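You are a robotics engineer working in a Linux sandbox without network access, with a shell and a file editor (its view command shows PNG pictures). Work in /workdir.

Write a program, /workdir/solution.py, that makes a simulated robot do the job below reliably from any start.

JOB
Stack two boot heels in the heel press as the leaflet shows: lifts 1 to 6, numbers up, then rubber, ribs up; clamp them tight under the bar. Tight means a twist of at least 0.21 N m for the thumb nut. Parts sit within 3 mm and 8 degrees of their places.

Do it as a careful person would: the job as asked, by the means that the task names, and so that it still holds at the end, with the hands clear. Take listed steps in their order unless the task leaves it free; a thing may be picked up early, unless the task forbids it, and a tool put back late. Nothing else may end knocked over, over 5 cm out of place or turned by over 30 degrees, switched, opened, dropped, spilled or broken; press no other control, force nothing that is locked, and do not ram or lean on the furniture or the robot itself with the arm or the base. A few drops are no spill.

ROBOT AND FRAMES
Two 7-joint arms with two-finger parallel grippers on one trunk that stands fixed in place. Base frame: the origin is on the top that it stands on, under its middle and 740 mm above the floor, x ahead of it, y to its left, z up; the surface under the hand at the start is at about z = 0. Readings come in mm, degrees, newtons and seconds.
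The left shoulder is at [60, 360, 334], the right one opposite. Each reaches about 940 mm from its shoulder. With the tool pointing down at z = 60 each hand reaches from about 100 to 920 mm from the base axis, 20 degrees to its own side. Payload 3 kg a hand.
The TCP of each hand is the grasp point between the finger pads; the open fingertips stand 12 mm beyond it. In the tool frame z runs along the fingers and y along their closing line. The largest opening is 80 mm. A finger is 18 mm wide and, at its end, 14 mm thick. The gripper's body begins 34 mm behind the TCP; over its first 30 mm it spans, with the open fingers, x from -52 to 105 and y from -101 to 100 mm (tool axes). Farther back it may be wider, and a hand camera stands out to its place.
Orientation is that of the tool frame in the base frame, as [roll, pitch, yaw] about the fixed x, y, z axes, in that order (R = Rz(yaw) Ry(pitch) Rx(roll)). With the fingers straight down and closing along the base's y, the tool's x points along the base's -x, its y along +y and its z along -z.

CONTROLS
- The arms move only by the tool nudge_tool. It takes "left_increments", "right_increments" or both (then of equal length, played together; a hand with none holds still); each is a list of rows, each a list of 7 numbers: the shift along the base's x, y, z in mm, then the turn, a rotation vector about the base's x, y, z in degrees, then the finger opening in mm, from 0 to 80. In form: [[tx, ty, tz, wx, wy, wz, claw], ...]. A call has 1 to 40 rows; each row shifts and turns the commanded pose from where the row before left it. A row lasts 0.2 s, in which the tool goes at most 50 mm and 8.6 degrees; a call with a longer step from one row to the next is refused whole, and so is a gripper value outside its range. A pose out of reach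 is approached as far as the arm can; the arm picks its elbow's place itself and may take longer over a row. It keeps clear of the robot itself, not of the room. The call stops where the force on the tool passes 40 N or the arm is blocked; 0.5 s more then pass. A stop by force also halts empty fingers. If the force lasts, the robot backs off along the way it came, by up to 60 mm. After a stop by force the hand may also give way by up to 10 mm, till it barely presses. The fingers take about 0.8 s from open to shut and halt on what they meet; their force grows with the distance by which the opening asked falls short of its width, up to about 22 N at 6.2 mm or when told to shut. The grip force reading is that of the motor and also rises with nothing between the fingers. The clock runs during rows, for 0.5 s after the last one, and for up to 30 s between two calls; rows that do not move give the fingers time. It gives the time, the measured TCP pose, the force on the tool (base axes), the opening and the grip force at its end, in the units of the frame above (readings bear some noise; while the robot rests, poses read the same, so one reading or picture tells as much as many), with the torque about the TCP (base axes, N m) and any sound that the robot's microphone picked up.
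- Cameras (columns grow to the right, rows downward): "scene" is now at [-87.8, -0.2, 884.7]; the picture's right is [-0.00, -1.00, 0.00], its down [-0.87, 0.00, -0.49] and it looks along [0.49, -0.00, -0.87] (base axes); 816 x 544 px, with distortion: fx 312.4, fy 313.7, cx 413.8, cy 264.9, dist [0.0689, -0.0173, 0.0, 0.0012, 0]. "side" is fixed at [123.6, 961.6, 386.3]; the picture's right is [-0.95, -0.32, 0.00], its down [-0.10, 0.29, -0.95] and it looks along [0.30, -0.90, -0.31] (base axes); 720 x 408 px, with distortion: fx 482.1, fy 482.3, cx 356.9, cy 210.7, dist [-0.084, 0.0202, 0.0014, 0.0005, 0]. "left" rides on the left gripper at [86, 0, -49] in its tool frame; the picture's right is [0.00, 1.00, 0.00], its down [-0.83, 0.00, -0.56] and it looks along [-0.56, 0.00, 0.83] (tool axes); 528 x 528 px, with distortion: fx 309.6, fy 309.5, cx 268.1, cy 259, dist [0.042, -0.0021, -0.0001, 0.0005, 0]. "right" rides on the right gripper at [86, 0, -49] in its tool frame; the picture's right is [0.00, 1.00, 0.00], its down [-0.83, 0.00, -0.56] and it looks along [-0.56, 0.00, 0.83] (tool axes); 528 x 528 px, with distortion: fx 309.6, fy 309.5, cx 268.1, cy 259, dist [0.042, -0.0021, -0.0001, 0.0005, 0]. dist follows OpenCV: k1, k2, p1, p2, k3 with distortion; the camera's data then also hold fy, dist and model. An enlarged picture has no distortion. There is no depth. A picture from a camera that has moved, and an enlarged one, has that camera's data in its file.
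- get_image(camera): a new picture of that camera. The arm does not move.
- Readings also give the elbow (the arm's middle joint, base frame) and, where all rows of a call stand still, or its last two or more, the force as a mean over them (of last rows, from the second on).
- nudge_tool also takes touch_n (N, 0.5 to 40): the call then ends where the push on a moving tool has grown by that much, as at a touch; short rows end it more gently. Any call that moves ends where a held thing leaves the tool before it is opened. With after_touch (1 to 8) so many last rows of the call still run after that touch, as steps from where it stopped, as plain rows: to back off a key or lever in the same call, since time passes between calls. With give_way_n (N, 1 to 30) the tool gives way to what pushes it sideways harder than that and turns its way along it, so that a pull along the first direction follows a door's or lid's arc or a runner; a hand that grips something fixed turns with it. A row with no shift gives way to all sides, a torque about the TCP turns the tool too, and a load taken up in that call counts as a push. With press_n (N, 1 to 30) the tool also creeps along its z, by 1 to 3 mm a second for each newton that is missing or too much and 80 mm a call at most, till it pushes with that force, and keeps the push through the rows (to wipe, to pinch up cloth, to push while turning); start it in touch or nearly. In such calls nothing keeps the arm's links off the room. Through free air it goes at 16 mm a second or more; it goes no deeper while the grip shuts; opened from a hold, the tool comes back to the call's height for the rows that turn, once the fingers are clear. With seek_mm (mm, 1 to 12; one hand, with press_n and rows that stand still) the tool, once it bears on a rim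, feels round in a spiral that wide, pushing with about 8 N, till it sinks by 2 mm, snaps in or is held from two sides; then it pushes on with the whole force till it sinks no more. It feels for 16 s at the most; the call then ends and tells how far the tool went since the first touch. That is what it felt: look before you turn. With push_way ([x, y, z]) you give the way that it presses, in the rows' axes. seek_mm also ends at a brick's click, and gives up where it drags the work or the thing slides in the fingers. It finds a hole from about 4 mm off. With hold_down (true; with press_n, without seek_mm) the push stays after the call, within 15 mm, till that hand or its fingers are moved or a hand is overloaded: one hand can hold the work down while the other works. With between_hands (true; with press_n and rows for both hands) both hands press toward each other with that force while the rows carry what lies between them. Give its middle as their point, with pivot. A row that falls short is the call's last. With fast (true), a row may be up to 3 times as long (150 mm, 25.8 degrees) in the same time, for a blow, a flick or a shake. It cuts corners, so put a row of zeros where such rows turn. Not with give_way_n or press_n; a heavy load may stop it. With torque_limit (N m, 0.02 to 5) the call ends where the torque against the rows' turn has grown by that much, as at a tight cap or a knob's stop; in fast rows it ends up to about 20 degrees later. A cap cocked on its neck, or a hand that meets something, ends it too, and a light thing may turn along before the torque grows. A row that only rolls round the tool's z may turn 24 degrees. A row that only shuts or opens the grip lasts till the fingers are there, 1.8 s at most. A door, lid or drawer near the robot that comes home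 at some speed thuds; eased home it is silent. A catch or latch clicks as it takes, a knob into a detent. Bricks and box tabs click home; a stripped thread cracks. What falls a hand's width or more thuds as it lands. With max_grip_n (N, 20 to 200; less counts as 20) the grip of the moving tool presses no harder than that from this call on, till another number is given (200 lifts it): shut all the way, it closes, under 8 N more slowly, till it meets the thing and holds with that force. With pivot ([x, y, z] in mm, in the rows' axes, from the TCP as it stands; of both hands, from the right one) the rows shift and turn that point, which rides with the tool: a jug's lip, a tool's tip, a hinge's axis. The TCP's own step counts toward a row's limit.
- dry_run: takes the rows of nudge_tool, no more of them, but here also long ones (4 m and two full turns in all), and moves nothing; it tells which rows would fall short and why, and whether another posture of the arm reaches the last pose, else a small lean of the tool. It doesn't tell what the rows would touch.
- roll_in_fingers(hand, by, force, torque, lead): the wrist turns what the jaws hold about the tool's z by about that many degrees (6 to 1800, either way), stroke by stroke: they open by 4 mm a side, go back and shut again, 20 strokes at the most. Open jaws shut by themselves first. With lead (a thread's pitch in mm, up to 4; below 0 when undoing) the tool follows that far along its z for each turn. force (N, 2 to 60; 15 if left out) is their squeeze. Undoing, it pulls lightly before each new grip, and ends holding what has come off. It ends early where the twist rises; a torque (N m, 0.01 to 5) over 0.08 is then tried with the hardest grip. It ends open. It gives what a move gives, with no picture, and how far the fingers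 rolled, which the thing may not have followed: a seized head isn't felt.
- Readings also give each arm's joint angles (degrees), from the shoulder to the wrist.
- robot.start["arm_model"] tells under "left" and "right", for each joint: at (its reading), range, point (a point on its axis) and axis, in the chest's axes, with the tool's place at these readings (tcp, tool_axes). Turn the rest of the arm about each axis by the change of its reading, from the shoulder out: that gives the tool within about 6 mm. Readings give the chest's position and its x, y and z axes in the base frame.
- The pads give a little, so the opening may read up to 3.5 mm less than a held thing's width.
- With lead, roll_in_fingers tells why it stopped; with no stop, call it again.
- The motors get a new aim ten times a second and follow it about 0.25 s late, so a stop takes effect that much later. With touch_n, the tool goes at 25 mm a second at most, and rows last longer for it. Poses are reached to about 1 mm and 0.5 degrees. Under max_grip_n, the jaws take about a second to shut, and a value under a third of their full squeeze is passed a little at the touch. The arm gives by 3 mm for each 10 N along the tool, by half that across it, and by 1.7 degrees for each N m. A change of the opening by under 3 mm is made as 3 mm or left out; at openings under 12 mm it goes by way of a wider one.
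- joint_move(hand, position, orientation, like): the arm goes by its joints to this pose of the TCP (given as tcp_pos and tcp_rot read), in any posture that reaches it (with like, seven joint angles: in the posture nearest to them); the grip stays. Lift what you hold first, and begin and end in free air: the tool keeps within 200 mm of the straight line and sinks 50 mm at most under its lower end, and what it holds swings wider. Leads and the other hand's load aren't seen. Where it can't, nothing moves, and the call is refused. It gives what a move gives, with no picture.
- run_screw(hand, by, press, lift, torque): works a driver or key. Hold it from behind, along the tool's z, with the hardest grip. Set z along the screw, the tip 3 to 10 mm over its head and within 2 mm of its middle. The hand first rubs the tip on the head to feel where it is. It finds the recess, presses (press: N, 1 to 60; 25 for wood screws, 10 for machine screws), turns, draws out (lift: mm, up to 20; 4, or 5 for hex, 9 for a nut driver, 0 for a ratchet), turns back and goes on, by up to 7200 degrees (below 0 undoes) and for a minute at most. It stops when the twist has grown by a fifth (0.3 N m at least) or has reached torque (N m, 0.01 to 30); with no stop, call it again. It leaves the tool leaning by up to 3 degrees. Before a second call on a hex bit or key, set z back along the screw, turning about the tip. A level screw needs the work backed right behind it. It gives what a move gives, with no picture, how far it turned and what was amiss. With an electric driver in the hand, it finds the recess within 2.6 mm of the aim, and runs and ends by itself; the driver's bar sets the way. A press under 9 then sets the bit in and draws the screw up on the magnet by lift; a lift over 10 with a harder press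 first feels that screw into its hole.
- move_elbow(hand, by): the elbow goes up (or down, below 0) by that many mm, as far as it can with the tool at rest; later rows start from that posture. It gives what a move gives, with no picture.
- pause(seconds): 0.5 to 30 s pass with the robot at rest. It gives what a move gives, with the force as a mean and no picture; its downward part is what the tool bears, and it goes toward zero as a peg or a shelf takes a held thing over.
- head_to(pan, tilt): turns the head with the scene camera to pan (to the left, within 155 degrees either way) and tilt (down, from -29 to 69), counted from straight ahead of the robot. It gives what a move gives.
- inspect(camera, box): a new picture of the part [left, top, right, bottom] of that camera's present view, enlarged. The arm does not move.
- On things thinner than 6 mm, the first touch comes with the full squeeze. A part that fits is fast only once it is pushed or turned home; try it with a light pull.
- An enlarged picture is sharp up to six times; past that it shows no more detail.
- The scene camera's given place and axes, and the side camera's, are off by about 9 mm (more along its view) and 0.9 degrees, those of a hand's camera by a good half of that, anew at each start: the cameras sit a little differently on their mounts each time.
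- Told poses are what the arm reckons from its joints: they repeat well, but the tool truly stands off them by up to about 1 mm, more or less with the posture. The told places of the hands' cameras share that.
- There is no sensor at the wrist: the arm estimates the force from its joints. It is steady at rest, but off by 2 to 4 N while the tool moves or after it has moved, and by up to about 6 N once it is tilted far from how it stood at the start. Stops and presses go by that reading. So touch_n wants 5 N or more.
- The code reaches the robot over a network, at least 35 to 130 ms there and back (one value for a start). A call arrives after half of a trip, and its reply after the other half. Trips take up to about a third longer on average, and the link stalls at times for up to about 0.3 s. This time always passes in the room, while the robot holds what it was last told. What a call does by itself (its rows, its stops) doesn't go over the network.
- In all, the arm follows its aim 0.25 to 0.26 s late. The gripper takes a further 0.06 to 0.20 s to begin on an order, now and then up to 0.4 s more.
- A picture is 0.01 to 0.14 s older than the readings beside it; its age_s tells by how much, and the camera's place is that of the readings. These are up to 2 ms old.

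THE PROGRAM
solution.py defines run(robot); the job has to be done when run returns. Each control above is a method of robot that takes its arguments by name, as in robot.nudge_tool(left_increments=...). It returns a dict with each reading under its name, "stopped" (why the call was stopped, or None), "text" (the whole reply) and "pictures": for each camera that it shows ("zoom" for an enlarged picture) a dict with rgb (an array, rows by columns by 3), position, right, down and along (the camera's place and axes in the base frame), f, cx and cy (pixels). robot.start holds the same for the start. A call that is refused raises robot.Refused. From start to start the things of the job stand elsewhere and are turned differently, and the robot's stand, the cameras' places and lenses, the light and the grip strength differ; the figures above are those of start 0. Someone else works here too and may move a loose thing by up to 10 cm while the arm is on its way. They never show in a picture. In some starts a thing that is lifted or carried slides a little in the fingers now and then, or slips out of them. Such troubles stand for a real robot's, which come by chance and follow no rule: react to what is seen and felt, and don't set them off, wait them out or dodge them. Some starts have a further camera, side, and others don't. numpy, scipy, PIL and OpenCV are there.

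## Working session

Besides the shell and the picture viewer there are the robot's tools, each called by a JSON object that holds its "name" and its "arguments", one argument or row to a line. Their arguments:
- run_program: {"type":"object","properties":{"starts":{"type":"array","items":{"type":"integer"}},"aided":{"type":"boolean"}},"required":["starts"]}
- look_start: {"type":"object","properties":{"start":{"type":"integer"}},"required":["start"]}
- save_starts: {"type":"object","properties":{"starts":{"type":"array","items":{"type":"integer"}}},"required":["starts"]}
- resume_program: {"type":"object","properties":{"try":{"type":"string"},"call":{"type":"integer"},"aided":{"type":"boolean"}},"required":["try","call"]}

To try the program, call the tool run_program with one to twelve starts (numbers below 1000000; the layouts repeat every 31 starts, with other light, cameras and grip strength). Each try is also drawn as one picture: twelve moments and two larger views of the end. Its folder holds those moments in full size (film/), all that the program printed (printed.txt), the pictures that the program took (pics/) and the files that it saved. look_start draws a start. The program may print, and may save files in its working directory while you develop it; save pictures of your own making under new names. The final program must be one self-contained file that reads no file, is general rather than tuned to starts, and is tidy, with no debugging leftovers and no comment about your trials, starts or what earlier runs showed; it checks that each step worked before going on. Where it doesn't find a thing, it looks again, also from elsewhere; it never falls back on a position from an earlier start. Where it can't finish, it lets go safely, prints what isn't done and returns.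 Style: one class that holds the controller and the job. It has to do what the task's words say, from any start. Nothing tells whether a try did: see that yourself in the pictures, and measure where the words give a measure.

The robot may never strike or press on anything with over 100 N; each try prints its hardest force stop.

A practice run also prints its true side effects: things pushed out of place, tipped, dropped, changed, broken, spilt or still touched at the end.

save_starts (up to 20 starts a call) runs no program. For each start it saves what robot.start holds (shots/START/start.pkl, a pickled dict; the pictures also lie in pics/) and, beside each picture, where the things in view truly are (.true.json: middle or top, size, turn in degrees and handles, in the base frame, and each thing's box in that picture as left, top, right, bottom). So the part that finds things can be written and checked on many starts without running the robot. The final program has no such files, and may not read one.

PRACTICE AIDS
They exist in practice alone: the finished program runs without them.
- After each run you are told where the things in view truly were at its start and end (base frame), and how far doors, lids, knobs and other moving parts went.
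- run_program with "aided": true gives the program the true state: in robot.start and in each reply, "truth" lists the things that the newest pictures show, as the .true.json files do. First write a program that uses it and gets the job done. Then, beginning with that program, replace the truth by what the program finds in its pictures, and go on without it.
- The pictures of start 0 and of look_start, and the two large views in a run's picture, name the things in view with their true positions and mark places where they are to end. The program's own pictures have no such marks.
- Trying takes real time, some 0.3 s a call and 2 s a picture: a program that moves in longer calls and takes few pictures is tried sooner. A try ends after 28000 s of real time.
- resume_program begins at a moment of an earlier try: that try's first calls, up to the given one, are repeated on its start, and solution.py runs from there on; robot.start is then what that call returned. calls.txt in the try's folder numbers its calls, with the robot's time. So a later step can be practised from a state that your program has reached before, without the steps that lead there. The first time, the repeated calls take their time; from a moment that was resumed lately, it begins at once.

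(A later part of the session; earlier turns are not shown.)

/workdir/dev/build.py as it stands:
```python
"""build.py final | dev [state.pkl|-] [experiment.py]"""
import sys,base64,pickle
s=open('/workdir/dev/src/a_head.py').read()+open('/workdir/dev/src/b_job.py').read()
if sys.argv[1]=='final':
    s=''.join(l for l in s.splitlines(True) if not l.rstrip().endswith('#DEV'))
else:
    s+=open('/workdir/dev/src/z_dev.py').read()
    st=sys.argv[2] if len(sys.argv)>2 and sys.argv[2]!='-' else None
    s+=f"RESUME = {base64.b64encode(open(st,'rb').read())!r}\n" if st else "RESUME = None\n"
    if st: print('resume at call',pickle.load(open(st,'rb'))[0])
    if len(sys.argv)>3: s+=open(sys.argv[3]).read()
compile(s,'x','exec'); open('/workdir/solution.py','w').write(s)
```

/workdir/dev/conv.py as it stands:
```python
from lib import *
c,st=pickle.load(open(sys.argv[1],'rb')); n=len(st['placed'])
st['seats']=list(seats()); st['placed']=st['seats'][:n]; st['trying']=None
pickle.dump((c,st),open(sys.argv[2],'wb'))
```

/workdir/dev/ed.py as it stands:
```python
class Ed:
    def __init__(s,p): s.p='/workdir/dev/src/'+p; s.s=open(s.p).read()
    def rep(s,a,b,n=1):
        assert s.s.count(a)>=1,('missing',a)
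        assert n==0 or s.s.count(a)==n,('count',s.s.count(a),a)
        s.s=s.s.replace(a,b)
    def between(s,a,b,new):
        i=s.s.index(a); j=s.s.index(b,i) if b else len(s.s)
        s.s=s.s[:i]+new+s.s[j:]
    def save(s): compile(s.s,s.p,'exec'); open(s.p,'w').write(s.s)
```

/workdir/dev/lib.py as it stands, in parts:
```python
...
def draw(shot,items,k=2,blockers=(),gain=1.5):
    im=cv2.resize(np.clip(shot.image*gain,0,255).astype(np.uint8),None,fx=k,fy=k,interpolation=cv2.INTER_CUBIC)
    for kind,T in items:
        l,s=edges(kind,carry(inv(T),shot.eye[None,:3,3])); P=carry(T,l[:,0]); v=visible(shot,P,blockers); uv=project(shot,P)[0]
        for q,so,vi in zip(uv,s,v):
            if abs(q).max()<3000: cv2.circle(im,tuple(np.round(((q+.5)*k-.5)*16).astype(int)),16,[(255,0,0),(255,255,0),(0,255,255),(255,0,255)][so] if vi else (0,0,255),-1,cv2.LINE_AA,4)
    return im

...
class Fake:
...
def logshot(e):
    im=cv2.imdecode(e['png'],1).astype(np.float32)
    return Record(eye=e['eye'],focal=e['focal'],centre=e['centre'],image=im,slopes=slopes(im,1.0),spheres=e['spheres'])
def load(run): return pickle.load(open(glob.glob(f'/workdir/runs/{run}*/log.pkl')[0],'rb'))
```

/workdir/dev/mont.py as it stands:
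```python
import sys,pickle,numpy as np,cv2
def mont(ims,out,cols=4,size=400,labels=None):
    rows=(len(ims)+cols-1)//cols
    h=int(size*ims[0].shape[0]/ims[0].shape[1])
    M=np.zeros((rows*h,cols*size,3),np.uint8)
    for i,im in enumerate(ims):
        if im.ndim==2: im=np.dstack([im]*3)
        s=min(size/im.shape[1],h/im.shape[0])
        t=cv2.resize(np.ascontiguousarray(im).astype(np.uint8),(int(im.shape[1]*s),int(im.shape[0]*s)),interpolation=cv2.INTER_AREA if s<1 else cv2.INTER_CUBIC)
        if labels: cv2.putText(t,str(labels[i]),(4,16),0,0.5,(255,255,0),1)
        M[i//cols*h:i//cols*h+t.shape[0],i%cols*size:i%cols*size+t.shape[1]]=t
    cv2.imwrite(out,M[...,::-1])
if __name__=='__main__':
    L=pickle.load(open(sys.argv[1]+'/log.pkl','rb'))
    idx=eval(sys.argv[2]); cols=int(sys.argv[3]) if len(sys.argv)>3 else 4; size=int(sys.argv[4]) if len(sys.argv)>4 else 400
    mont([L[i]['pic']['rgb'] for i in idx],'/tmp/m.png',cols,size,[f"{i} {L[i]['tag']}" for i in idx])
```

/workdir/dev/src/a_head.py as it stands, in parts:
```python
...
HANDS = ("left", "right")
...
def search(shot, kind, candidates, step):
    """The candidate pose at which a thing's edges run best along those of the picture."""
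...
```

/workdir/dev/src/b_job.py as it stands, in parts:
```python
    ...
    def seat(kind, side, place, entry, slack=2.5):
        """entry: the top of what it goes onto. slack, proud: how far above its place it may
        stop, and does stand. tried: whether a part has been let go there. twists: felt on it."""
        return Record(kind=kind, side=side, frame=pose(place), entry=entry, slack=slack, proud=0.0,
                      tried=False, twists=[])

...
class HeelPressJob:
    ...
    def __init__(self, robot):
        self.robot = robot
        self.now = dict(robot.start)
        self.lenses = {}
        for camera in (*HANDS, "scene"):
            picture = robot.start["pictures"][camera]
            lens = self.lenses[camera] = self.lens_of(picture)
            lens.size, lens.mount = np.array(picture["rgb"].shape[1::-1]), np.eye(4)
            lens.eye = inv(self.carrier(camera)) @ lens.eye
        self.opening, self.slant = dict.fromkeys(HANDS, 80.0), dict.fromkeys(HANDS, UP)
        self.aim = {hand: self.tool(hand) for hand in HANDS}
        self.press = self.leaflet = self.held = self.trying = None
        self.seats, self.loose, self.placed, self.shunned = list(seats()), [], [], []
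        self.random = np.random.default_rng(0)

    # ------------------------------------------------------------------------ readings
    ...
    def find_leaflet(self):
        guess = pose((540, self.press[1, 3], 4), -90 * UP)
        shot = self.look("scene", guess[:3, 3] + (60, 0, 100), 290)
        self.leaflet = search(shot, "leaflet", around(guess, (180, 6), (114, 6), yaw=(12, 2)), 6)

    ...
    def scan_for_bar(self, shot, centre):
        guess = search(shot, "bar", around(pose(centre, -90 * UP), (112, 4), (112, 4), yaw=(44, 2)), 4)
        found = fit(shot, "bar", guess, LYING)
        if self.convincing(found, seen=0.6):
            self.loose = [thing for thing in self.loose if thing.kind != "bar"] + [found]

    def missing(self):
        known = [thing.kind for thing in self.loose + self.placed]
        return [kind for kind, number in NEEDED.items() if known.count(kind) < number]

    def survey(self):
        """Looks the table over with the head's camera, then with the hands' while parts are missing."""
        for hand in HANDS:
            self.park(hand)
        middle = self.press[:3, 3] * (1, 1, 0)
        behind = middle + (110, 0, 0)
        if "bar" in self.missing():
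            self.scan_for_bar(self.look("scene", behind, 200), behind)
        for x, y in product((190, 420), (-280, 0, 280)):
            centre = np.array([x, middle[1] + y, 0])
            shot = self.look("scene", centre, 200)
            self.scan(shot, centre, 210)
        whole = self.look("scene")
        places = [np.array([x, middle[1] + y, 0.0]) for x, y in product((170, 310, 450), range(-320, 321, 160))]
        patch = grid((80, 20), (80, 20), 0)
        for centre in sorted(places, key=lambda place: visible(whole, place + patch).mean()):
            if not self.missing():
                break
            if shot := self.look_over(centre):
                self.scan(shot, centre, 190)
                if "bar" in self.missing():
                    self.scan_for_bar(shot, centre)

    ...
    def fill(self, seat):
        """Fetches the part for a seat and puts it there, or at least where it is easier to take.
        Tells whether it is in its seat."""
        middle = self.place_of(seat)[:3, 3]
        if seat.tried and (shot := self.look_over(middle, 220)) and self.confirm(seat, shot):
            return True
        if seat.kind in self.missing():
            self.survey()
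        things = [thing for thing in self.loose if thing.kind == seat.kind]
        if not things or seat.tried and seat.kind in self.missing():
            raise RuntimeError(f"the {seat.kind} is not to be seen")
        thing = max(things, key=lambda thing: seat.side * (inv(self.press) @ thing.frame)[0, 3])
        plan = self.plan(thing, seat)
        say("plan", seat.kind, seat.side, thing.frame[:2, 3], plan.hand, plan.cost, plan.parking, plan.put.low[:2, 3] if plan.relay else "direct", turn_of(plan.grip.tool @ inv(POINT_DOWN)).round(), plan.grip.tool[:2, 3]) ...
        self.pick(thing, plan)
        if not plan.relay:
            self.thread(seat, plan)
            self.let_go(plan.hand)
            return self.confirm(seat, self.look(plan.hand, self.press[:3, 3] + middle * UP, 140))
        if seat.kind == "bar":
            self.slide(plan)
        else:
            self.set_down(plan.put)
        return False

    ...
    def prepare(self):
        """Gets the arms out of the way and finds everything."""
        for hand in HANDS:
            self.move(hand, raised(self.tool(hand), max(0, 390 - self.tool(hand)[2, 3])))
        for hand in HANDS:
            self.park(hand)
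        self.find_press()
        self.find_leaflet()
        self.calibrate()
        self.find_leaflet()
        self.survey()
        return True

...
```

```bash
cd /workdir/dev; python3 - <<'EOF'
from ed import Ed
e=Ed('b_job.py')
e.rep("        self.random = np.random.default_rng(0)\n","        self.surveyed = False\n        self.random = np.random.default_rng(0)\n")
e.rep('''        if seat.kind in self.missing():
            self.survey()''','''        if seat.kind in self.missing() or not self.surveyed:
            self.survey()''')
e.rep('''                if "bar" in self.missing():
                    self.scan_for_bar(shot, centre)
''','''                if "bar" in self.missing():
                    self.scan_for_bar(shot, centre)
        self.surveyed = True
''')
e.rep('''        self.trying = None
        for hand in HANDS:
            self.aim''','''        self.trying, self.surveyed = None, False
        for hand in HANDS:
            self.aim''')
e.rep('''        self.find_leaflet()
        self.survey()
        return True''','''        self.find_leaflet()
        return True''')
e.save()
EOF
sed -i "s/st\['trying'\]=None/st['trying']=None; st['surveyed']=True/" conv.py
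cat > brief.sh <<'EOF'
# one-line digest of each try of a run
for d in /workdir/runs/$1*; do echo "== $(basename $d) $(tail -1 $d/printed.txt)"; python3 - $d <<'PY'
import sys,re
o=[]
for l in open(sys.argv[1]+'/notes.txt'):
    w=l.split()
    if len(w)<2: continue
    if w[1]=='plan':
        m=re.search(r'\] (left|right) ([\d.]+) \d (direct)?',l); o.append(f" {w[3] if w[2]=='lift' else w[2][0].upper()}{m[1][0]}{float(m[2]):.0f}{'' if m[3] else '>'}")
    elif w[1]=='thread': o.append('.')
    elif w[1]=='strokes': o.append(f" S{w[3][0]}{w[6]}")
    elif w[1]=='twist': o.append('!' if float(w[4])>0.23 else '')
    elif w[1]=='TROUBLE': o.append(f"\n   {w[0]} {' '.join(w[2:])[:130]}\n")
    elif w[1]=='REFUSED': o.append(' REF')
print(''.join(o))
PY
done
EOF
python3 build.py dev
```

```text
(no output)
```

{"name": "run_program", "arguments": {
  "starts": [17,11,10,5]
}}

```text
start 17: the program ran to its end; ended at 1557 s after 898 calls; force stops 0; side effects: none; picture: runs/029_start17/film.png
truly, at the start (base frame, mm): heel press middle [221.0, 312.0, 44.0], turned -103.0 degrees; heel lift middle [140.0, 550.0, 4.0], turned -99.0 degrees; heel lift middle [468.0, 31.0, 4.0], turned -82.0 degrees; heel lift middle [224.0, 104.0, 4.0], turned -93.0 degrees; heel lift middle [338.0, 482.0, 4.0], turned -90.0 degrees; heel lift middle [257.0, -11.0, 4.0], turned -73.0 degrees; heel lift middle [433.0, 558.0, 4.0], turned -101.0 degrees; heel lift middle [349.0, 120.0, 4.0], turned -98.0 degrees; heel lift middle [244.0, 514.0, 4.0], turned -60.0 degrees; heel lift middle [485.0, 228.0, 4.0], turned -108.0 degrees; heel lift middle [332.0, 602.0, 4.0], turned -114.0 degrees; heel lift middle [448.0, 456.0, 4.0], turned -105.0 degrees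; heel lift middle [461.0, 120.0, 4.0], turned -82.0 degrees; rubber top piece middle [499.0, 356.0, 3.0], turned -86.0 degrees; rubber top piece middle [340.0, -2.0, 3.0], turned -117.0 degrees; clamp bar middle [341.0, 279.0, 6.0], turned -83.0 degrees
truly, at the end (base frame, mm): heel press middle [221.0, 312.0, 44.0], turned -103.0 degrees; heel lift middle [235.0, 351.0, 17.0], turned -103.0 degrees; heel lift middle [216.0, 270.0, 17.0], turned -104.0 degrees; heel lift middle [214.0, 270.0, 24.0], turned -103.0 degrees; heel lift middle [233.0, 352.0, 24.0], turned -103.0 degrees; heel lift middle [213.0, 271.0, 31.0], turned -103.0 degrees; heel lift middle [232.0, 352.0, 31.0], turned -103.0 degrees; heel lift middle [212.0, 271.0, 38.0], turned -103.0 degrees; heel lift middle [231.0, 352.0, 38.0], turned -103.0 degrees; heel lift middle [210.0, 272.0, 45.0], turned -103.0 degrees; heel lift middle [229.0, 353.0, 45.0], turned -103.0 degrees; heel lift middle [228.0, 354.0, 52.0], turned -103.0 degrees; heel lift middle [209.0, 271.0, 52.0], turned -104.0 degrees; rubber top piece middle [226.0, 354.0, 59.0], turned -103.0 degrees; rubber top piece middle [207.0, 272.0, 59.0], turned -104.0 degrees; clamp bar middle [404.0, 280.0, 6.0], turned -100.0 degrees
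Trying again: the lift 1 does not go on.
Trying again: a finger met something beside the lift 4.
Trying again: the lift 6 does not go on.
Trying again: the lift 6 does not go on.
Trying again: the rubber is no longer where it lay.
Trying again: the rubber is no longer where it lay.
Trying again: the rubber is no longer where it lay.
Trying again: the rubber is no longer where it lay.
Trying again: the right hand did not get there (out of reach).
Trying again: the right hand did not get there (out of reach).
Trying again: the right hand did not get there (out of reach).
Trying again: a finger met something beside the bar.
Trying again: the bar is no longer where it lay.
Trying again: the right hand did not get there (out of reach).
Trying again: joint_move was refused: it found no way there; nothing moved.
Trying again: the right hand did not get there (out of reach).
Trying again: the right hand did not get there (out of reach).
Trying again: the right hand did not get there (out of reach).
Giving up: the right hand did not get there (out of reach). Not done: bar, nut, nut, tightening.
placed 14
calls 898 pictures 283 real 1515

start 11: the program ran to its end; ended at 1781 s after 1040 calls; force stops 2, the hardest at 40 N; side effects: none; picture: runs/029_start11/film.png
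truly, at the start (base frame, mm): heel press middle [198.0, 68.0, 44.0], turned -89.0 degrees; heel lift middle [70.0, 209.0, 4.0], turned -96.0 degrees; heel lift middle [407.0, -250.0, 4.0], turned -100.0 degrees; heel lift middle [91.0, -99.0, 4.0], turned -58.0 degrees; heel lift middle [296.0, 230.0, 4.0], turned -89.0 degrees; heel lift middle [191.0, -269.0, 4.0], turned -66.0 degrees; heel lift middle [412.0, 313.0, 4.0], turned -77.0 degrees; heel lift middle [252.0, -131.0, 4.0], turned -83.0 degrees; heel lift middle [155.0, 246.0, 4.0], turned -108.0 degrees; heel lift middle [385.0, -11.0, 4.0], turned -80.0 degrees; heel lift middle [259.0, 358.0, 4.0], turned -116.0 degrees; heel lift middle [413.0, 229.0, 4.0], turned -113.0 degrees; heel lift middle [353.0, -152.0, 4.0], turned -111.0 degrees; rubber top piece middle [434.0, 142.0, 3.0], turned -80.0 degrees; rubber top piece middle [281.0, -232.0, 3.0], turned -99.0 degrees; clamp bar middle [308.0, 67.0, 6.0], turned -94.0 degrees
truly, at the end (base frame, mm): heel press middle [197.0, 67.0, 44.0], turned -88.0 degrees; heel lift middle [201.0, 109.0, 17.0], turned -88.0 degrees; heel lift middle [203.0, 26.0, 17.0], turned -88.0 degrees; heel lift middle [201.0, 25.0, 24.0], turned -88.0 degrees; heel lift middle [199.0, 110.0, 24.0], turned -88.0 degrees; heel lift middle [200.0, 25.0, 31.0], turned -88.0 degrees; heel lift middle [198.0, 110.0, 31.0], turned -88.0 degrees; heel lift middle [199.0, 26.0, 38.0], turned -88.0 degrees; heel lift middle [196.0, 109.0, 38.0], turned -88.0 degrees; heel lift middle [197.0, 26.0, 45.0], turned -88.0 degrees; heel lift middle [195.0, 109.0, 45.0], turned -88.0 degrees; heel lift middle [194.0, 110.0, 52.0], turned -88.0 degrees; heel lift middle [196.0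, 26.0, 52.0], turned -88.0 degrees; rubber top piece middle [192.0, 109.0, 58.0], turned -89.0 degrees; rubber top piece middle [194.0, 25.0, 58.0], turned -89.0 degrees; clamp bar middle [192.0, 67.0, 67.0], turned -88.0 degrees
Trying again: the right arm was stopped: stopped (right hand): the force on the tool passed its limit at 40 N (the readings are from after the stop); the commanded pose is now the measured one.
Trying again: the right arm was stopped: stopped (right hand): the force on the tool passed its limit at 40 N (the readings are from after the stop); the commanded pose is now the measured one.
Trying again: no clear way for the right arm.
Trying again: the lift 2 does not go on.
Trying again: no clear way for the right arm.
Trying again: the lift 2 does not go on.
Trying again: no clear way for the left arm.
Trying again: the lift 2 is no longer where it lay.
Trying again: no clear way for the right arm.
Trying again: the lift 2 does not go on.
Trying again: the lift 4 does not go on.
Trying again: the rubber is no longer where it lay.
Both heels are stacked and clamped.
Trying again: no clear way for the right arm.
placed 17
calls 1040 pictures 252 real 2216

start 10: the program ran to its end; ended at 418 s after 244 calls; force stops 0; side effects: none; picture: runs/029_start10/film.png
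truly, at the start (base frame, mm): heel press middle [244.0, 401.0, 44.0], turned -101.0 degrees; heel lift middle [169.0, 694.0, 4.0], turned -125.0 degrees; heel lift middle [471.0, 150.0, 4.0], turned -86.0 degrees; heel lift middle [208.0, 233.0, 4.0], turned -95.0 degrees; heel lift middle [330.0, 601.0, 4.0], turned -93.0 degrees; heel lift middle [210.0, 152.0, 4.0], turned -112.0 degrees; heel lift middle [457.0, 665.0, 4.0], turned -105.0 degrees; heel lift middle [322.0, 198.0, 4.0], turned -88.0 degrees; heel lift middle [192.0, 574.0, 4.0], turned -89.0 degrees; heel lift middle [458.0, 313.0, 4.0], turned -93.0 degrees; heel lift middle [279.0, 708.0, 4.0], turned -49.0 degrees; heel lift middle [482.0, 556.0, 4.0], turned -72.0 degrees; heel lift middle [466.0, 238.0, 4.0], turned -74.0 degrees; rubber top piece middle [482.0, 486.0, 3.0], turned -83.0 degrees; rubber top piece middle [343.0, 103.0, 3.0], turned -70.0 degrees; clamp bar middle [362.0, 382.0, 6.0], turned -94.0 degrees
truly, at the end (base frame, mm): heel press middle [244.0, 401.0, 44.0], turned -101.0 degrees; heel lift middle [169.0, 694.0, 4.0], turned -125.0 degrees; heel lift middle [241.0, 358.0, 18.0], turned -101.0 degrees; heel lift middle [208.0, 233.0, 4.0], turned -95.0 degrees; heel lift middle [330.0, 601.0, 4.0], turned -93.0 degrees; heel lift middle [210.0, 152.0, 4.0], turned -112.0 degrees; heel lift middle [457.0, 665.0, 4.0], turned -105.0 degrees; heel lift middle [322.0, 198.0, 4.0], turned -88.0 degrees; heel lift middle [192.0, 574.0, 4.0], turned -89.0 degrees; heel lift middle [458.0, 313.0, 4.0], turned -93.0 degrees; heel lift middle [279.0, 708.0, 4.0], turned -49.0 degrees; heel lift middle [482.0, 556.0, 4.0], turned -72.0 degrees; heel lift middle [466.0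, 238.0, 4.0], turned -74.0 degrees; rubber top piece middle [482.0, 486.0, 3.0], turned -83.0 degrees; rubber top piece middle [343.0, 103.0, 3.0], turned -70.0 degrees; clamp bar middle [362.0, 382.0, 6.0], turned -94.0 degrees
Trying again: no clear way for the right arm.
Trying again: no clear way for the right arm.
Trying again: no clear way for the right arm.
Trying again: the lift 1 is no longer where it lay.
Trying again: the lift 1 is no longer where it lay.
Trying again: the lift 1 is no longer where it lay.
Trying again: the lift 1 is no longer where it lay.
Trying again: the lift 1 is no longer where it lay.
Trying again: the lift 1 is no longer where it lay.
Trying again: the lift 1 is no longer where it lay.
Trying again: the lift 1 is no longer where it lay.
Trying again: the lift 1 is no longer where it lay.
Trying again: the lift 1 is no longer where it lay.
Giving up: the lift 1 is no longer where it lay. Not done: lift 1, lift 2, lift 2, lift 3, lift 3, lift 4, lift 4, lift 5, lift 5, lift 6, lift 6, rubber, rubber, bar, nut, nut, tightening.
placed 1
calls 244 pictures 126 real 541

start 5: the program ran to its end; ended at 990 s after 623 calls; force stops 1, the hardest at 42 N; side effects: none; picture: runs/029_start5/film.png
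truly, at the start (base frame, mm): heel press middle [226.0, 108.0, 44.0], turned -119.0 degrees; heel lift middle [184.0, 382.0, 4.0], turned -119.0 degrees; heel lift middle [415.0, -238.0, 4.0], turned -78.0 degrees; heel lift middle [262.0, -65.0, 4.0], turned -91.0 degrees; heel lift middle [331.0, 292.0, 4.0], turned -96.0 degrees; heel lift middle [170.0, -146.0, 4.0], turned -110.0 degrees; heel lift middle [419.0, 368.0, 4.0], turned -135.0 degrees; heel lift middle [356.0, -98.0, 4.0], turned -86.0 degrees; heel lift middle [188.0, 280.0, 4.0], turned -109.0 degrees; heel lift middle [482.0, 22.0, 4.0], turned -69.0 degrees; heel lift middle [304.0, 399.0, 4.0], turned -99.0 degrees; heel lift middle [499.0, 269.0, 4.0], turned -98.0 degrees; heel lift middle [445.0, -64.0, 4.0], turned -109.0 degrees; rubber top piece middle [422.0, 263.0, 3.0], turned -72.0 degrees; rubber top piece middle [286.0, -180.0, 3.0], turned -105.0 degrees; clamp bar middle [366.0, 88.0, 6.0], turned -86.0 degrees
truly, at the end (base frame, mm): heel press middle [236.0, 107.0, 44.0], turned -115.0 degrees; heel lift middle [258.0, 143.0, 17.0], turned -115.0 degrees; heel lift middle [223.0, 68.0, 18.0], turned -115.0 degrees; heel lift middle [221.0, 67.0, 25.0], turned -116.0 degrees; heel lift middle [257.0, 144.0, 24.0], turned -115.0 degrees; heel lift middle [220.0, 68.0, 32.0], turned -115.0 degrees; heel lift middle [255.0, 144.0, 31.0], turned -115.0 degrees; heel lift middle [218.0, 69.0, 39.0], turned -115.0 degrees; heel lift middle [254.0, 145.0, 38.0], turned -115.0 degrees; heel lift middle [218.0, 70.0, 46.0], turned -115.0 degrees; heel lift middle [253.0, 146.0, 45.0], turned -115.0 degrees; heel lift middle [251.0, 147.0, 52.0], turned -115.0 degrees; heel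 lift middle [216.0, 71.0, 53.0], turned -115.0 degrees; rubber top piece middle [250.0, 147.0, 59.0], turned -115.0 degrees; rubber top piece middle [212.0, 71.0, 63.0], turned -117.0 degrees; clamp bar middle [231.0, 110.0, 72.0], turned -115.0 degrees
Trying again: a finger met something beside the lift 1.
Trying again: the bar does not go on.
Trying again: the bar does not go on.
Trying again: the bar does not go on.
Trying again: the right hand did not get there (stopped in row 9 (right hand): the force on the tool passed its limit at 42 N (the readings are from after the stop); the commanded pose is now the measured one).
Trying again: the nut is not on its stud.
Trying again: the nut is not on its stud.
Trying again: the nut is not on its stud.
Trying again: the nut is not on its stud.
Trying again: the nut is not on its stud.
Trying again: the nut is not on its stud.
Trying again: the nut is not on its stud.
Trying again: the nut is not on its stud.
Trying again: the nut is not on its stud.
Giving up: the nut is not on its stud. Not done: tightening.
placed 17
calls 623 pictures 195 real 1158
```

```bash
cd /workdir/dev; bash brief.sh 029
```

```text
== 029_start10 calls 244 pictures 126 real 541

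   [10] no clear way for the right arm

   [16] no clear way for the right arm

   [22] no clear way for the right arm
 1r6. 1l9
   [80] the lift 1 is no longer where it lay
 1l12
   [98] the lift 1 is no longer where it lay
 1l13
   [116] the lift 1 is no longer where it lay
 1l14
   [134] the lift 1 is no longer where it lay
 1l17
   [152] the lift 1 is no longer where it lay
 1l5>
   [170] the lift 1 is no longer where it lay
 1l5>
   [188] the lift 1 is no longer where it lay
 1l18
   [206] the lift 1 is no longer where it lay
 1l5>
   [224] the lift 1 is no longer where it lay
 1l19
   [242] the lift 1 is no longer where it lay

== 029_start11 calls 1040 pictures 252 real 2216

   [4] the right arm was stopped: stopped (right hand): the force on the tool passed its limit at 40 N (the readings are from after the s

   [7] the right arm was stopped: stopped (right hand): the force on the tool passed its limit at 40 N (the readings are from after the s

   [25] no clear way for the right arm
 1r4. 1r25> 1r2. 2l10....
   [153] the lift 2 does not go on
 2r13
   [169] no clear way for the right arm
 2l14....
   [208] the lift 2 does not go on

   [209] no clear way for the left arm
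 2l14
   [230] the lift 2 is no longer where it lay
 2l5. 2r3
   [262] no clear way for the right arm
 2r4....
   [304] the lift 2 does not go on
 2l4. 3l3. 3l4. 4l2. 4r20> 4r3....
   [443] the lift 4 does not go on
 4l3. 5l2. 5r2. 6r2. 6r1. Rl2
   [559] the rubber is no longer where it lay
 Rr3. Rr2> Rr1. Br0> Br1. Nr1. Nr0. Sr120 Sr120 Sr120 Sr120 Sr120!! Sr120!! Sr120!! Sr120!!
   [1038] no clear way for the right arm

== 029_start17 calls 898 pictures 283 real 1515
 1r5....
   [76] the lift 1 does not go on
 1r9.. 1l10. 2r4. 2l5. 3r2. 3l1> 3r2. 4r3
   [240] a finger met something beside the lift 4
 4l6. 4l5. 5l2> 5r3. 5l6. 6r4....
   [373] the lift 6 does not go on
 6r8....
   [420] the lift 6 does not go on
 6r0> 6r3. 6l1> 6r2. Rr9
   [508] the rubber is no longer where it lay
 Rl0>
   [523] the rubber is no longer where it lay
 Rr0> Rr3. Rl3>
   [570] the rubber is no longer where it lay
 Rl8>
   [582] the rubber is no longer where it lay
 Rr9> Rr3. Br17 REF
   [644] the right hand did not get there (out of reach)
 Br23 REF
   [677] the right hand did not get there (out of reach)
 REF REF Br27
   [711] the right hand did not get there (out of reach)
 Br32
   [734] a finger met something beside the bar
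 Br37
   [749] the bar is no longer where it lay
 Br32
   [775] the right hand did not get there (out of reach)
 REF REF REF REF
   [781] joint_move was refused: it found no way there; nothing moved
 REF REF Br38 REF
   [818] the right hand did not get there (out of reach)
 REF REF REF Br43 REF
   [854] the right hand did not get there (out of reach)
 REF Br48 REF
   [888] the right hand did not get there (out of reach)

== 029_start5 calls 623 pictures 195 real 1158
 1r2. 1r15>
   [66] a finger met something beside the lift 1
 1l17> 1l2. 2l3. 2l1. 3l2. 3l2. 4l2. 4r10. 5r3. 5r2. 6r2. 6r3. Rl2. Rl2. Br1....
   [372] the bar does not go on
 Br0....
   [422] the bar does not go on
 Br2....
   [474] the bar does not go on
 Bl3.. Nl3. Nr1. Sr120
   [569] the right hand did not get there (stopped in row 9 (right hand): the force on the tool passed its limit at 42 N (the readings are 
 Sr120
   [576] the nut is not on its stud
 Sr104
   [581] the nut is not on its stud
 Sr100
   [586] the nut is not on its stud
 Sr100
   [592] the nut is not on its stud
 Sr90
   [598] the nut is not on its stud
 Sr80
   [603] the nut is not on its stud
 Sl120
   [611] the nut is not on its stud
 Sl120
   [616] the nut is not on its stud
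 Sl120
   [621] the nut is not on its stud
```

```bash
cd /workdir/runs; head -32 029_start11/notes.txt | cut -c1-200; echo; head -14 029_start10/notes.txt | cut -c1-170; cd ../dev; python3 - <<'EOF'
from lib import *
for n in (10,11):
    s=Fake(n).start; print(n,[ (s[h+'_tcp_pos'],s[h+'_joint angles']) for h in HANDS])
EOF
```

```text
[1]     nudge l t2 [465.5 483.7 390. ] q [-17 -24   0 135   0  69 -17]  F [-0.6 -0.2 -0.7] w 80.10 
[2]     nudge r t4 [602.  -73.9 390.6] q [24 10  4 98 -1 73 28]  F [-0.6  0.7 -1. ] w 80.10 
[3]     joint l t6 [297.3 777.8 340. ] q [-78 -12  18 130   0  62 -20] [ 2.  0. -2.  0. -0. -0.  0.] F [ 0.3  0.2 -0.1] w 80.10 
[4]     joint r t8 [ 646.5 -201.4  399. ] q [17  8 -2 98 -1 73 25] [28.  3. -3. -1.  2. -1.  4.] F [-1.3 -0.8 -0.6] w 80.10 stopped (right hand): the force on the tool passed its limit at 40 N (the re
[4] TROUBLE the right arm was stopped: stopped (right hand): the force on the tool passed its limit at 40 N (the readings are from after the stop); the commanded pose is now the measured one
[5]     nudge l t9 [297.5 777.5 390.2] q [-77 -14  16 125   0  69 -20]  F [-1.3  0.1 -1.4] w 80.10 
[6]     nudge r t10 [ 646.6 -200.1  399. ] q [17  8 -2 98 -1 73 25]  F [-1.4 -1.3 -0.4] w 80.10 
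[7]     joint r t12 [ 647.4 -237.8  399.1] q [ 15   6  -3 101  -1  71  23] [ 95.  18. -23. -29.  -1.   9.  43.] F [-1.2  0.5 -0.1] w 80.10 stopped (right hand): the force on the tool passed its limit 
[7] TROUBLE the right arm was stopped: stopped (right hand): the force on the tool passed its limit at 40 N (the readings are from after the stop); the commanded pose is now the measured one
[8]     nudge l t13 [297.6 777.6 390.1] q [-77 -14  16 125   0  69 -20]  F [-0.8  0.6 -0.4] w 80.10 
[9]     nudge r t14 [ 646.8 -237.4  398.2] q [ 15   6  -3 101  -1  72  23]  F [-1.   1.3 -0.3] w 80.10 
[10]     joint r t17 [ 297.5 -777.9  339.7] q [-77 -12  17 130  -1  62 -20] [ 3.  0. -3.  0. -1. -0.  0.] F [0.8 1.5 0.3] w 80.10 
[12]   fit#1 press at [185.9  55.7   3.7] d [ 0.3 -2.1  3.7 -0.1 -1.2  0.2] seen 1.00 match 0.98 holes 0.00
[14]     joint l t21 [422.4 476.  288. ] q [-16 -24   4 150 -14  58 -29] [-0. -0.  0.  0. -0. -0.  0.] F [ 0.9  0.7 -0.7] w 80.10 
[15]     joint l t24 [196.3  75.1 169.5] q [ 66 -20   1 166 -12  40 -43] [-1.  0.  2. -0.  1.  0. -0.] F [ 0.2 -0.1 -0.7] w 80.10 
[16]     nudge l t25 [196.6  75.  169.8] q [ 66 -20   0 166 -12  40 -43]  F [ 0.2 -0.1 -0.7] w 80.10 
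[17]   fit#3 press at [198.4  66.5   1.5] d [-0.8  0.5  1.5  0.3  0.4  0.2] seen 0.95 match 0.97 holes 0.00
[18]     joint l t28 [163.3  55.2 169.8] q [ 81 -20 -15 167   7  37  62] [-1.  0.  1.  0.  1. -0. -0.] F [-0.8  0.5  0.4] w 80.10 
[19]     nudge l t29 [163.4  55.3 169.6] q [ 81 -20 -15 167   7  37  62]  F [-0.7  0.5  0.4] w 80.10 
[20]   fit#4 press at [199.3  70.1   0.9] d [-0.3 -0.5  0.9 -0.2  0.3  0.3] seen 0.99 match 0.96 holes 0.00
[21]     joint l t36 [197.8  37.2 170. ] q [  85  -20  -24  170  -25   20 -156] [-0. -0. -0.  0.  1. -0. -1.] F [-0.3  0.5 -0.5] w 80.10 
[22]     nudge l t36 [197.8  37.1 170.1] q [  85  -20  -24  170  -25   20 -156]  F [-0.3  0.5 -0.4] w 80.10 
[23]   fit#5 press at [196.3  68.8   2. ] d [ 0.9  0.4  2.   0.1 -0.3  0.3] seen 1.00 match 0.96 holes 0.00
[24]     joint l t40 [453.9 361.  201.4] q [  1 -12   0 152  -7  44 -89] [ 1.  0. -1.  0. -0. -0.  0.] F [-0.3 -0.9  0.1] w 80.10 
[25]     joint l t43 [297.2 778.3 339.7] q [-77 -12  17 130   0  62 -20] [ 3.  0. -3.  0. -0. -0.  0.] F [ 1.   0.3 -0.2] w 80.10 
[25] TROUBLE no clear way for the right arm
[26]     nudge l t46 [297.5 778.  390.2] q [-76 -14  16 125   0  69 -20]  F [-0.1  0.9 -0.1] w 80.10 
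[27]     nudge r t47 [ 297.7 -777.7  390.3] q [-76 -14  16 125   0  69 -20]  F [ 0.9  0.8 -0.4] w 80.10 
[29]   fit#7 press at [185.9  55.7   3.7] d [ 0.3 -2.1  3.7 -0.1 -1.1  0.2] seen 1.00 match 0.98 holes 0.00
[31]     joint l t52 [533.9 228.2 401.9] q [ 12 -22   3 137   2  46 -34] [ 0. -0. -0. -0. -0.  0. -0.] F [-0.6  0.  -0.7] w 80.10 
[32]     joint l t54 [196.6  75.5 169.3] q [ 66 -20   1 166 -12  40 -43] [-1.  0.  2. -0.  1.  0. -1.] F [-1.   0.1  0. ] w 80.10 
[33]     nudge l t55 [197.1  75.4 169.6] q [ 66 -20   1 166 -12  40 -43]  F [-0.7  0.2  0.1] w 80.10 

[1]     nudge l t2 [440.1 517.9 389.9] q [-22 -26  -1 137   0  70 -22]  F [ 1.1 -0.4 -0.2] w 80.00 
[2]     nudge r t3 [554.4  75.7 390.5] q [36 19  6 85 -2 76 43]  F [ 0.9  0.1 -2.9] w 80.00 
[3]     joint l t6 [297.9 778.3 339.2] q [-78 -12  18 130  -1  62 -20] [ 2.  0. -2. -0. -1.  0.  0.] F [ 0.  -1.2  0.5] w 80.00 
[4]     joint r t8 [ 575.  -481.1  388.3] q [-27  -6  11 118   7  67   9] [ 2. -0. -2.  0. -0. -0.  0.] F [ 2.3  1.4 -0.8] w 80.00 
[5]     joint r t11 [ 297.3 -778.3  339.8] q [-78 -12  18 130   0  62 -20] [ 2.  0. -2. -0. -0.  0.  0.] F [ 1.2 -0.2 -0.6] w 80.00 
[7]   fit#1 press at [213.  326.2  -3.9] d [-1.8  1.3 -3.9 -0.9  0.1  0.8] seen 0.91 match 0.53 holes 0.00
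[8]   fit#2 press at [229.5 408.8  -4.4] d [-1.8  1.5 -4.4 -0.8 -0.3 -0.3] seen 0.56 match 0.93 holes 0.00
[10]     joint l t16 [311.1 766.6 280.9] q [  8 -11 -68 130   1  62 -21] [-2.  1.  2.  0.  1. -0. -1.] F [ 0.7 -0.2  0.9] w 80.00 
[10] TROUBLE no clear way for the right arm
[11]     nudge l t18 [310.6 767.  390.1] q [  2 -19 -58 120  -5  78 -14]  F [ 1.3 -0.9  0.5] w 80.00 
[12]     nudge r t20 [ 297.9 -778.   389.8] q [-77 -14  17 124   0  70 -20]  F [-0.7  0.6 -2.2] w 80.00 
[14]   fit#5 press at [197.6 271.1  -3.3] d [-0.6  3.7 -3.3  0.5 -1.5 -0.6] seen 0.92 match 0.17 holes 0.00
[15]   fit#6 press at [230.2 409.5  -5.9] d [-2.4 -5.6 -5.9 -0.5 -0.   4.8] seen 0.55 match 0.93 holes 0.00
[16] TROUBLE no clear way for the right arm
10 [([440.3, 518.0, 323.3], [-21.9, -23.1, -0.7, 144.0, -0.3, 59.1, -22.3]), ([554.7, 75.9, 296.5], [36.5, 21.1, 5.7, 95.2, -2.3, 63.8, 42.9])]
11 [([465.9, 483.8, 298.1], [-17.2, -18.9, 0.3, 144.2, 0.1, 54.7, -17.0]), ([602.5, -73.5, 272.2], [24.6, 14.5, 3.5, 108.6, -1.1, 57.0, 28.5])]
```

View /workdir/runs/029_start11/film.png

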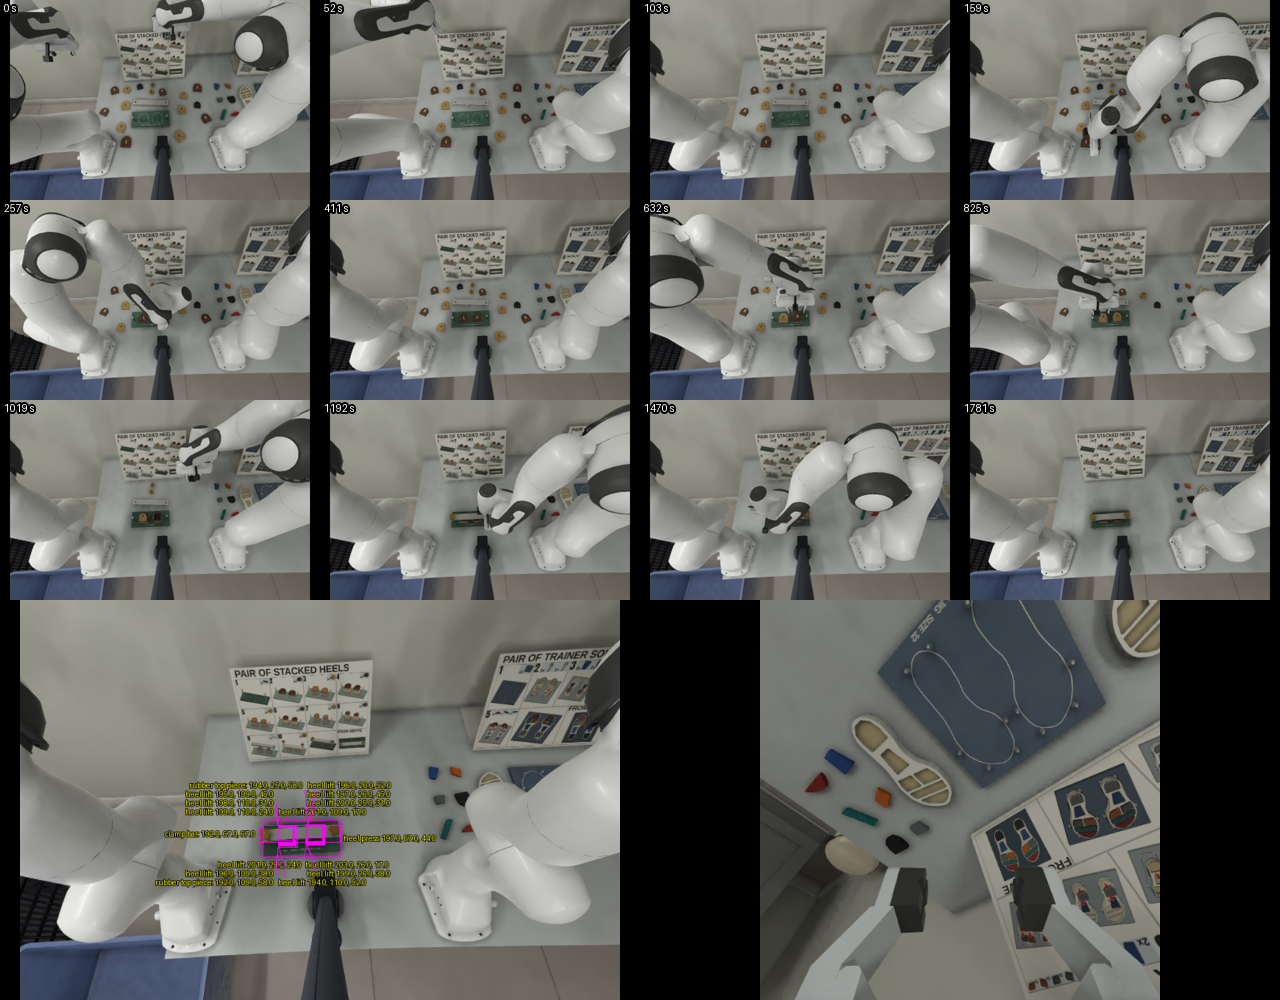

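```bash
cd /workdir/runs; for r in 029_start10 029_start11 029_start17; do echo $r; grep -B1 "no longer where" $r/notes.txt | grep fit | cut -c1-150 | head -6; done
```

```text
029_start10
[80]   fit#35 lift 1 at [167.2 698.5   0. ] d [ 1.4  0.2  0.  -0.  -0.  -3.1] seen 1.00 match 0.47 holes 0.65
[98]   fit#45 lift 1 at [168.2 700.1   0. ] d [-1.  -0.9  0.   0.   0.  -0.1] seen 1.00 match 0.48 holes 0.73
[116]   fit#55 lift 1 at [163.8 694.7   0. ] d [-2.  -1.3  0.   0.   0.   1.6] seen 1.00 match 0.52 holes 0.54
[134]   fit#65 lift 1 at [168.1 698.4   0. ] d [ 0.5  0.   0.  -0.  -0.  -1.2] seen 1.00 match 0.30 holes 0.31
[152]   fit#75 lift 1 at [167.8 700.    0. ] d [-0.8 -1.1  0.   0.   0.  -0.1] seen 1.00 match 0.48 holes 0.73
[170]   fit#85 lift 1 at [166.9 699.9   0. ] d [ 0.2  0.1  0.   0.   0.  -0.1] seen 1.00 match 0.66 holes 0.88
029_start11
[230]   fit#80 lift 2 at [ 73.6 -94.    0. ] d [-2.2 -1.1  0.  -0.   0.  -0.2] seen 1.00 match 0.15 holes 0.08
[559]   fit#183 rubber at [ 280.4 -231.1   -0. ] d [ 0.2  0.3 -0.  -0.   0.   0.1] seen 1.00 match 0.72 holes 1.00
029_start17
[508]   fit#149 rubber at [343.6  -3.6  -0. ] d [-0.5 -0.8 -0.   0.   0.   1. ] seen 1.00 match 0.64 holes 0.92
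[523]   fit#157 rubber at [338.6  -0.   -0. ] d [ 0.9  0.  -0.  -0.  -0.  -1.9] seen 1.00 match 0.71 holes 0.85
[570]   fit#172 rubber at [497.6 357.5  -0. ] d [ 0.3 -0.1 -0.  -0.   0.  -0.5] seen 1.00 match 0.39 holes 0.88
[582]   fit#180 rubber at [497.4 357.6  -0. ] d [ 0.2 -0.4 -0.  -0.   0.  -0.5] seen 1.00 match 0.39 holes 0.96
[749]   fit#236 bar at [357.7 276.5  -0. ] d [-1.1  3.5  0.  -0.  -0.  -3.4] seen 0.77 match 0.23 holes 0.08
```

```bash
cd /workdir/dev; cat > show2.py <<'EOF'
"""show2.py cols size RUN:idx,idx ... [plain]"""
from lib import *
cols,size=int(sys.argv[1]),int(sys.argv[2]); plain='plain' in sys.argv; ims=[]; names=[]
for a in sys.argv[3:]:
    if ':' not in a: continue
    r,ix=a.split(':'); L=pickle.load(open(f'/workdir/runs/{r[:3]}_start{r[4:]}/log.pkl','rb'))
    for i in map(int,ix.split(',')):
        s=logshot(L[i]); last={}
        for f in L[i]['fits']: last[f['kind']]=f['frame']
        ims.append(draw(s,[] if plain else list(last.items()),k=1 if size<600 else 2,gain=min(2,200/np.percentile(s.image,90)))); names.append(f'{r[4:]}:{i}')
mont(ims,'/tmp/m.png',cols,size,names)
EOF
python3 show2.py 4 400 029_10:35,85 029_11:80,183 029_17:149,157,172,236
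```

```text
(no output)
```

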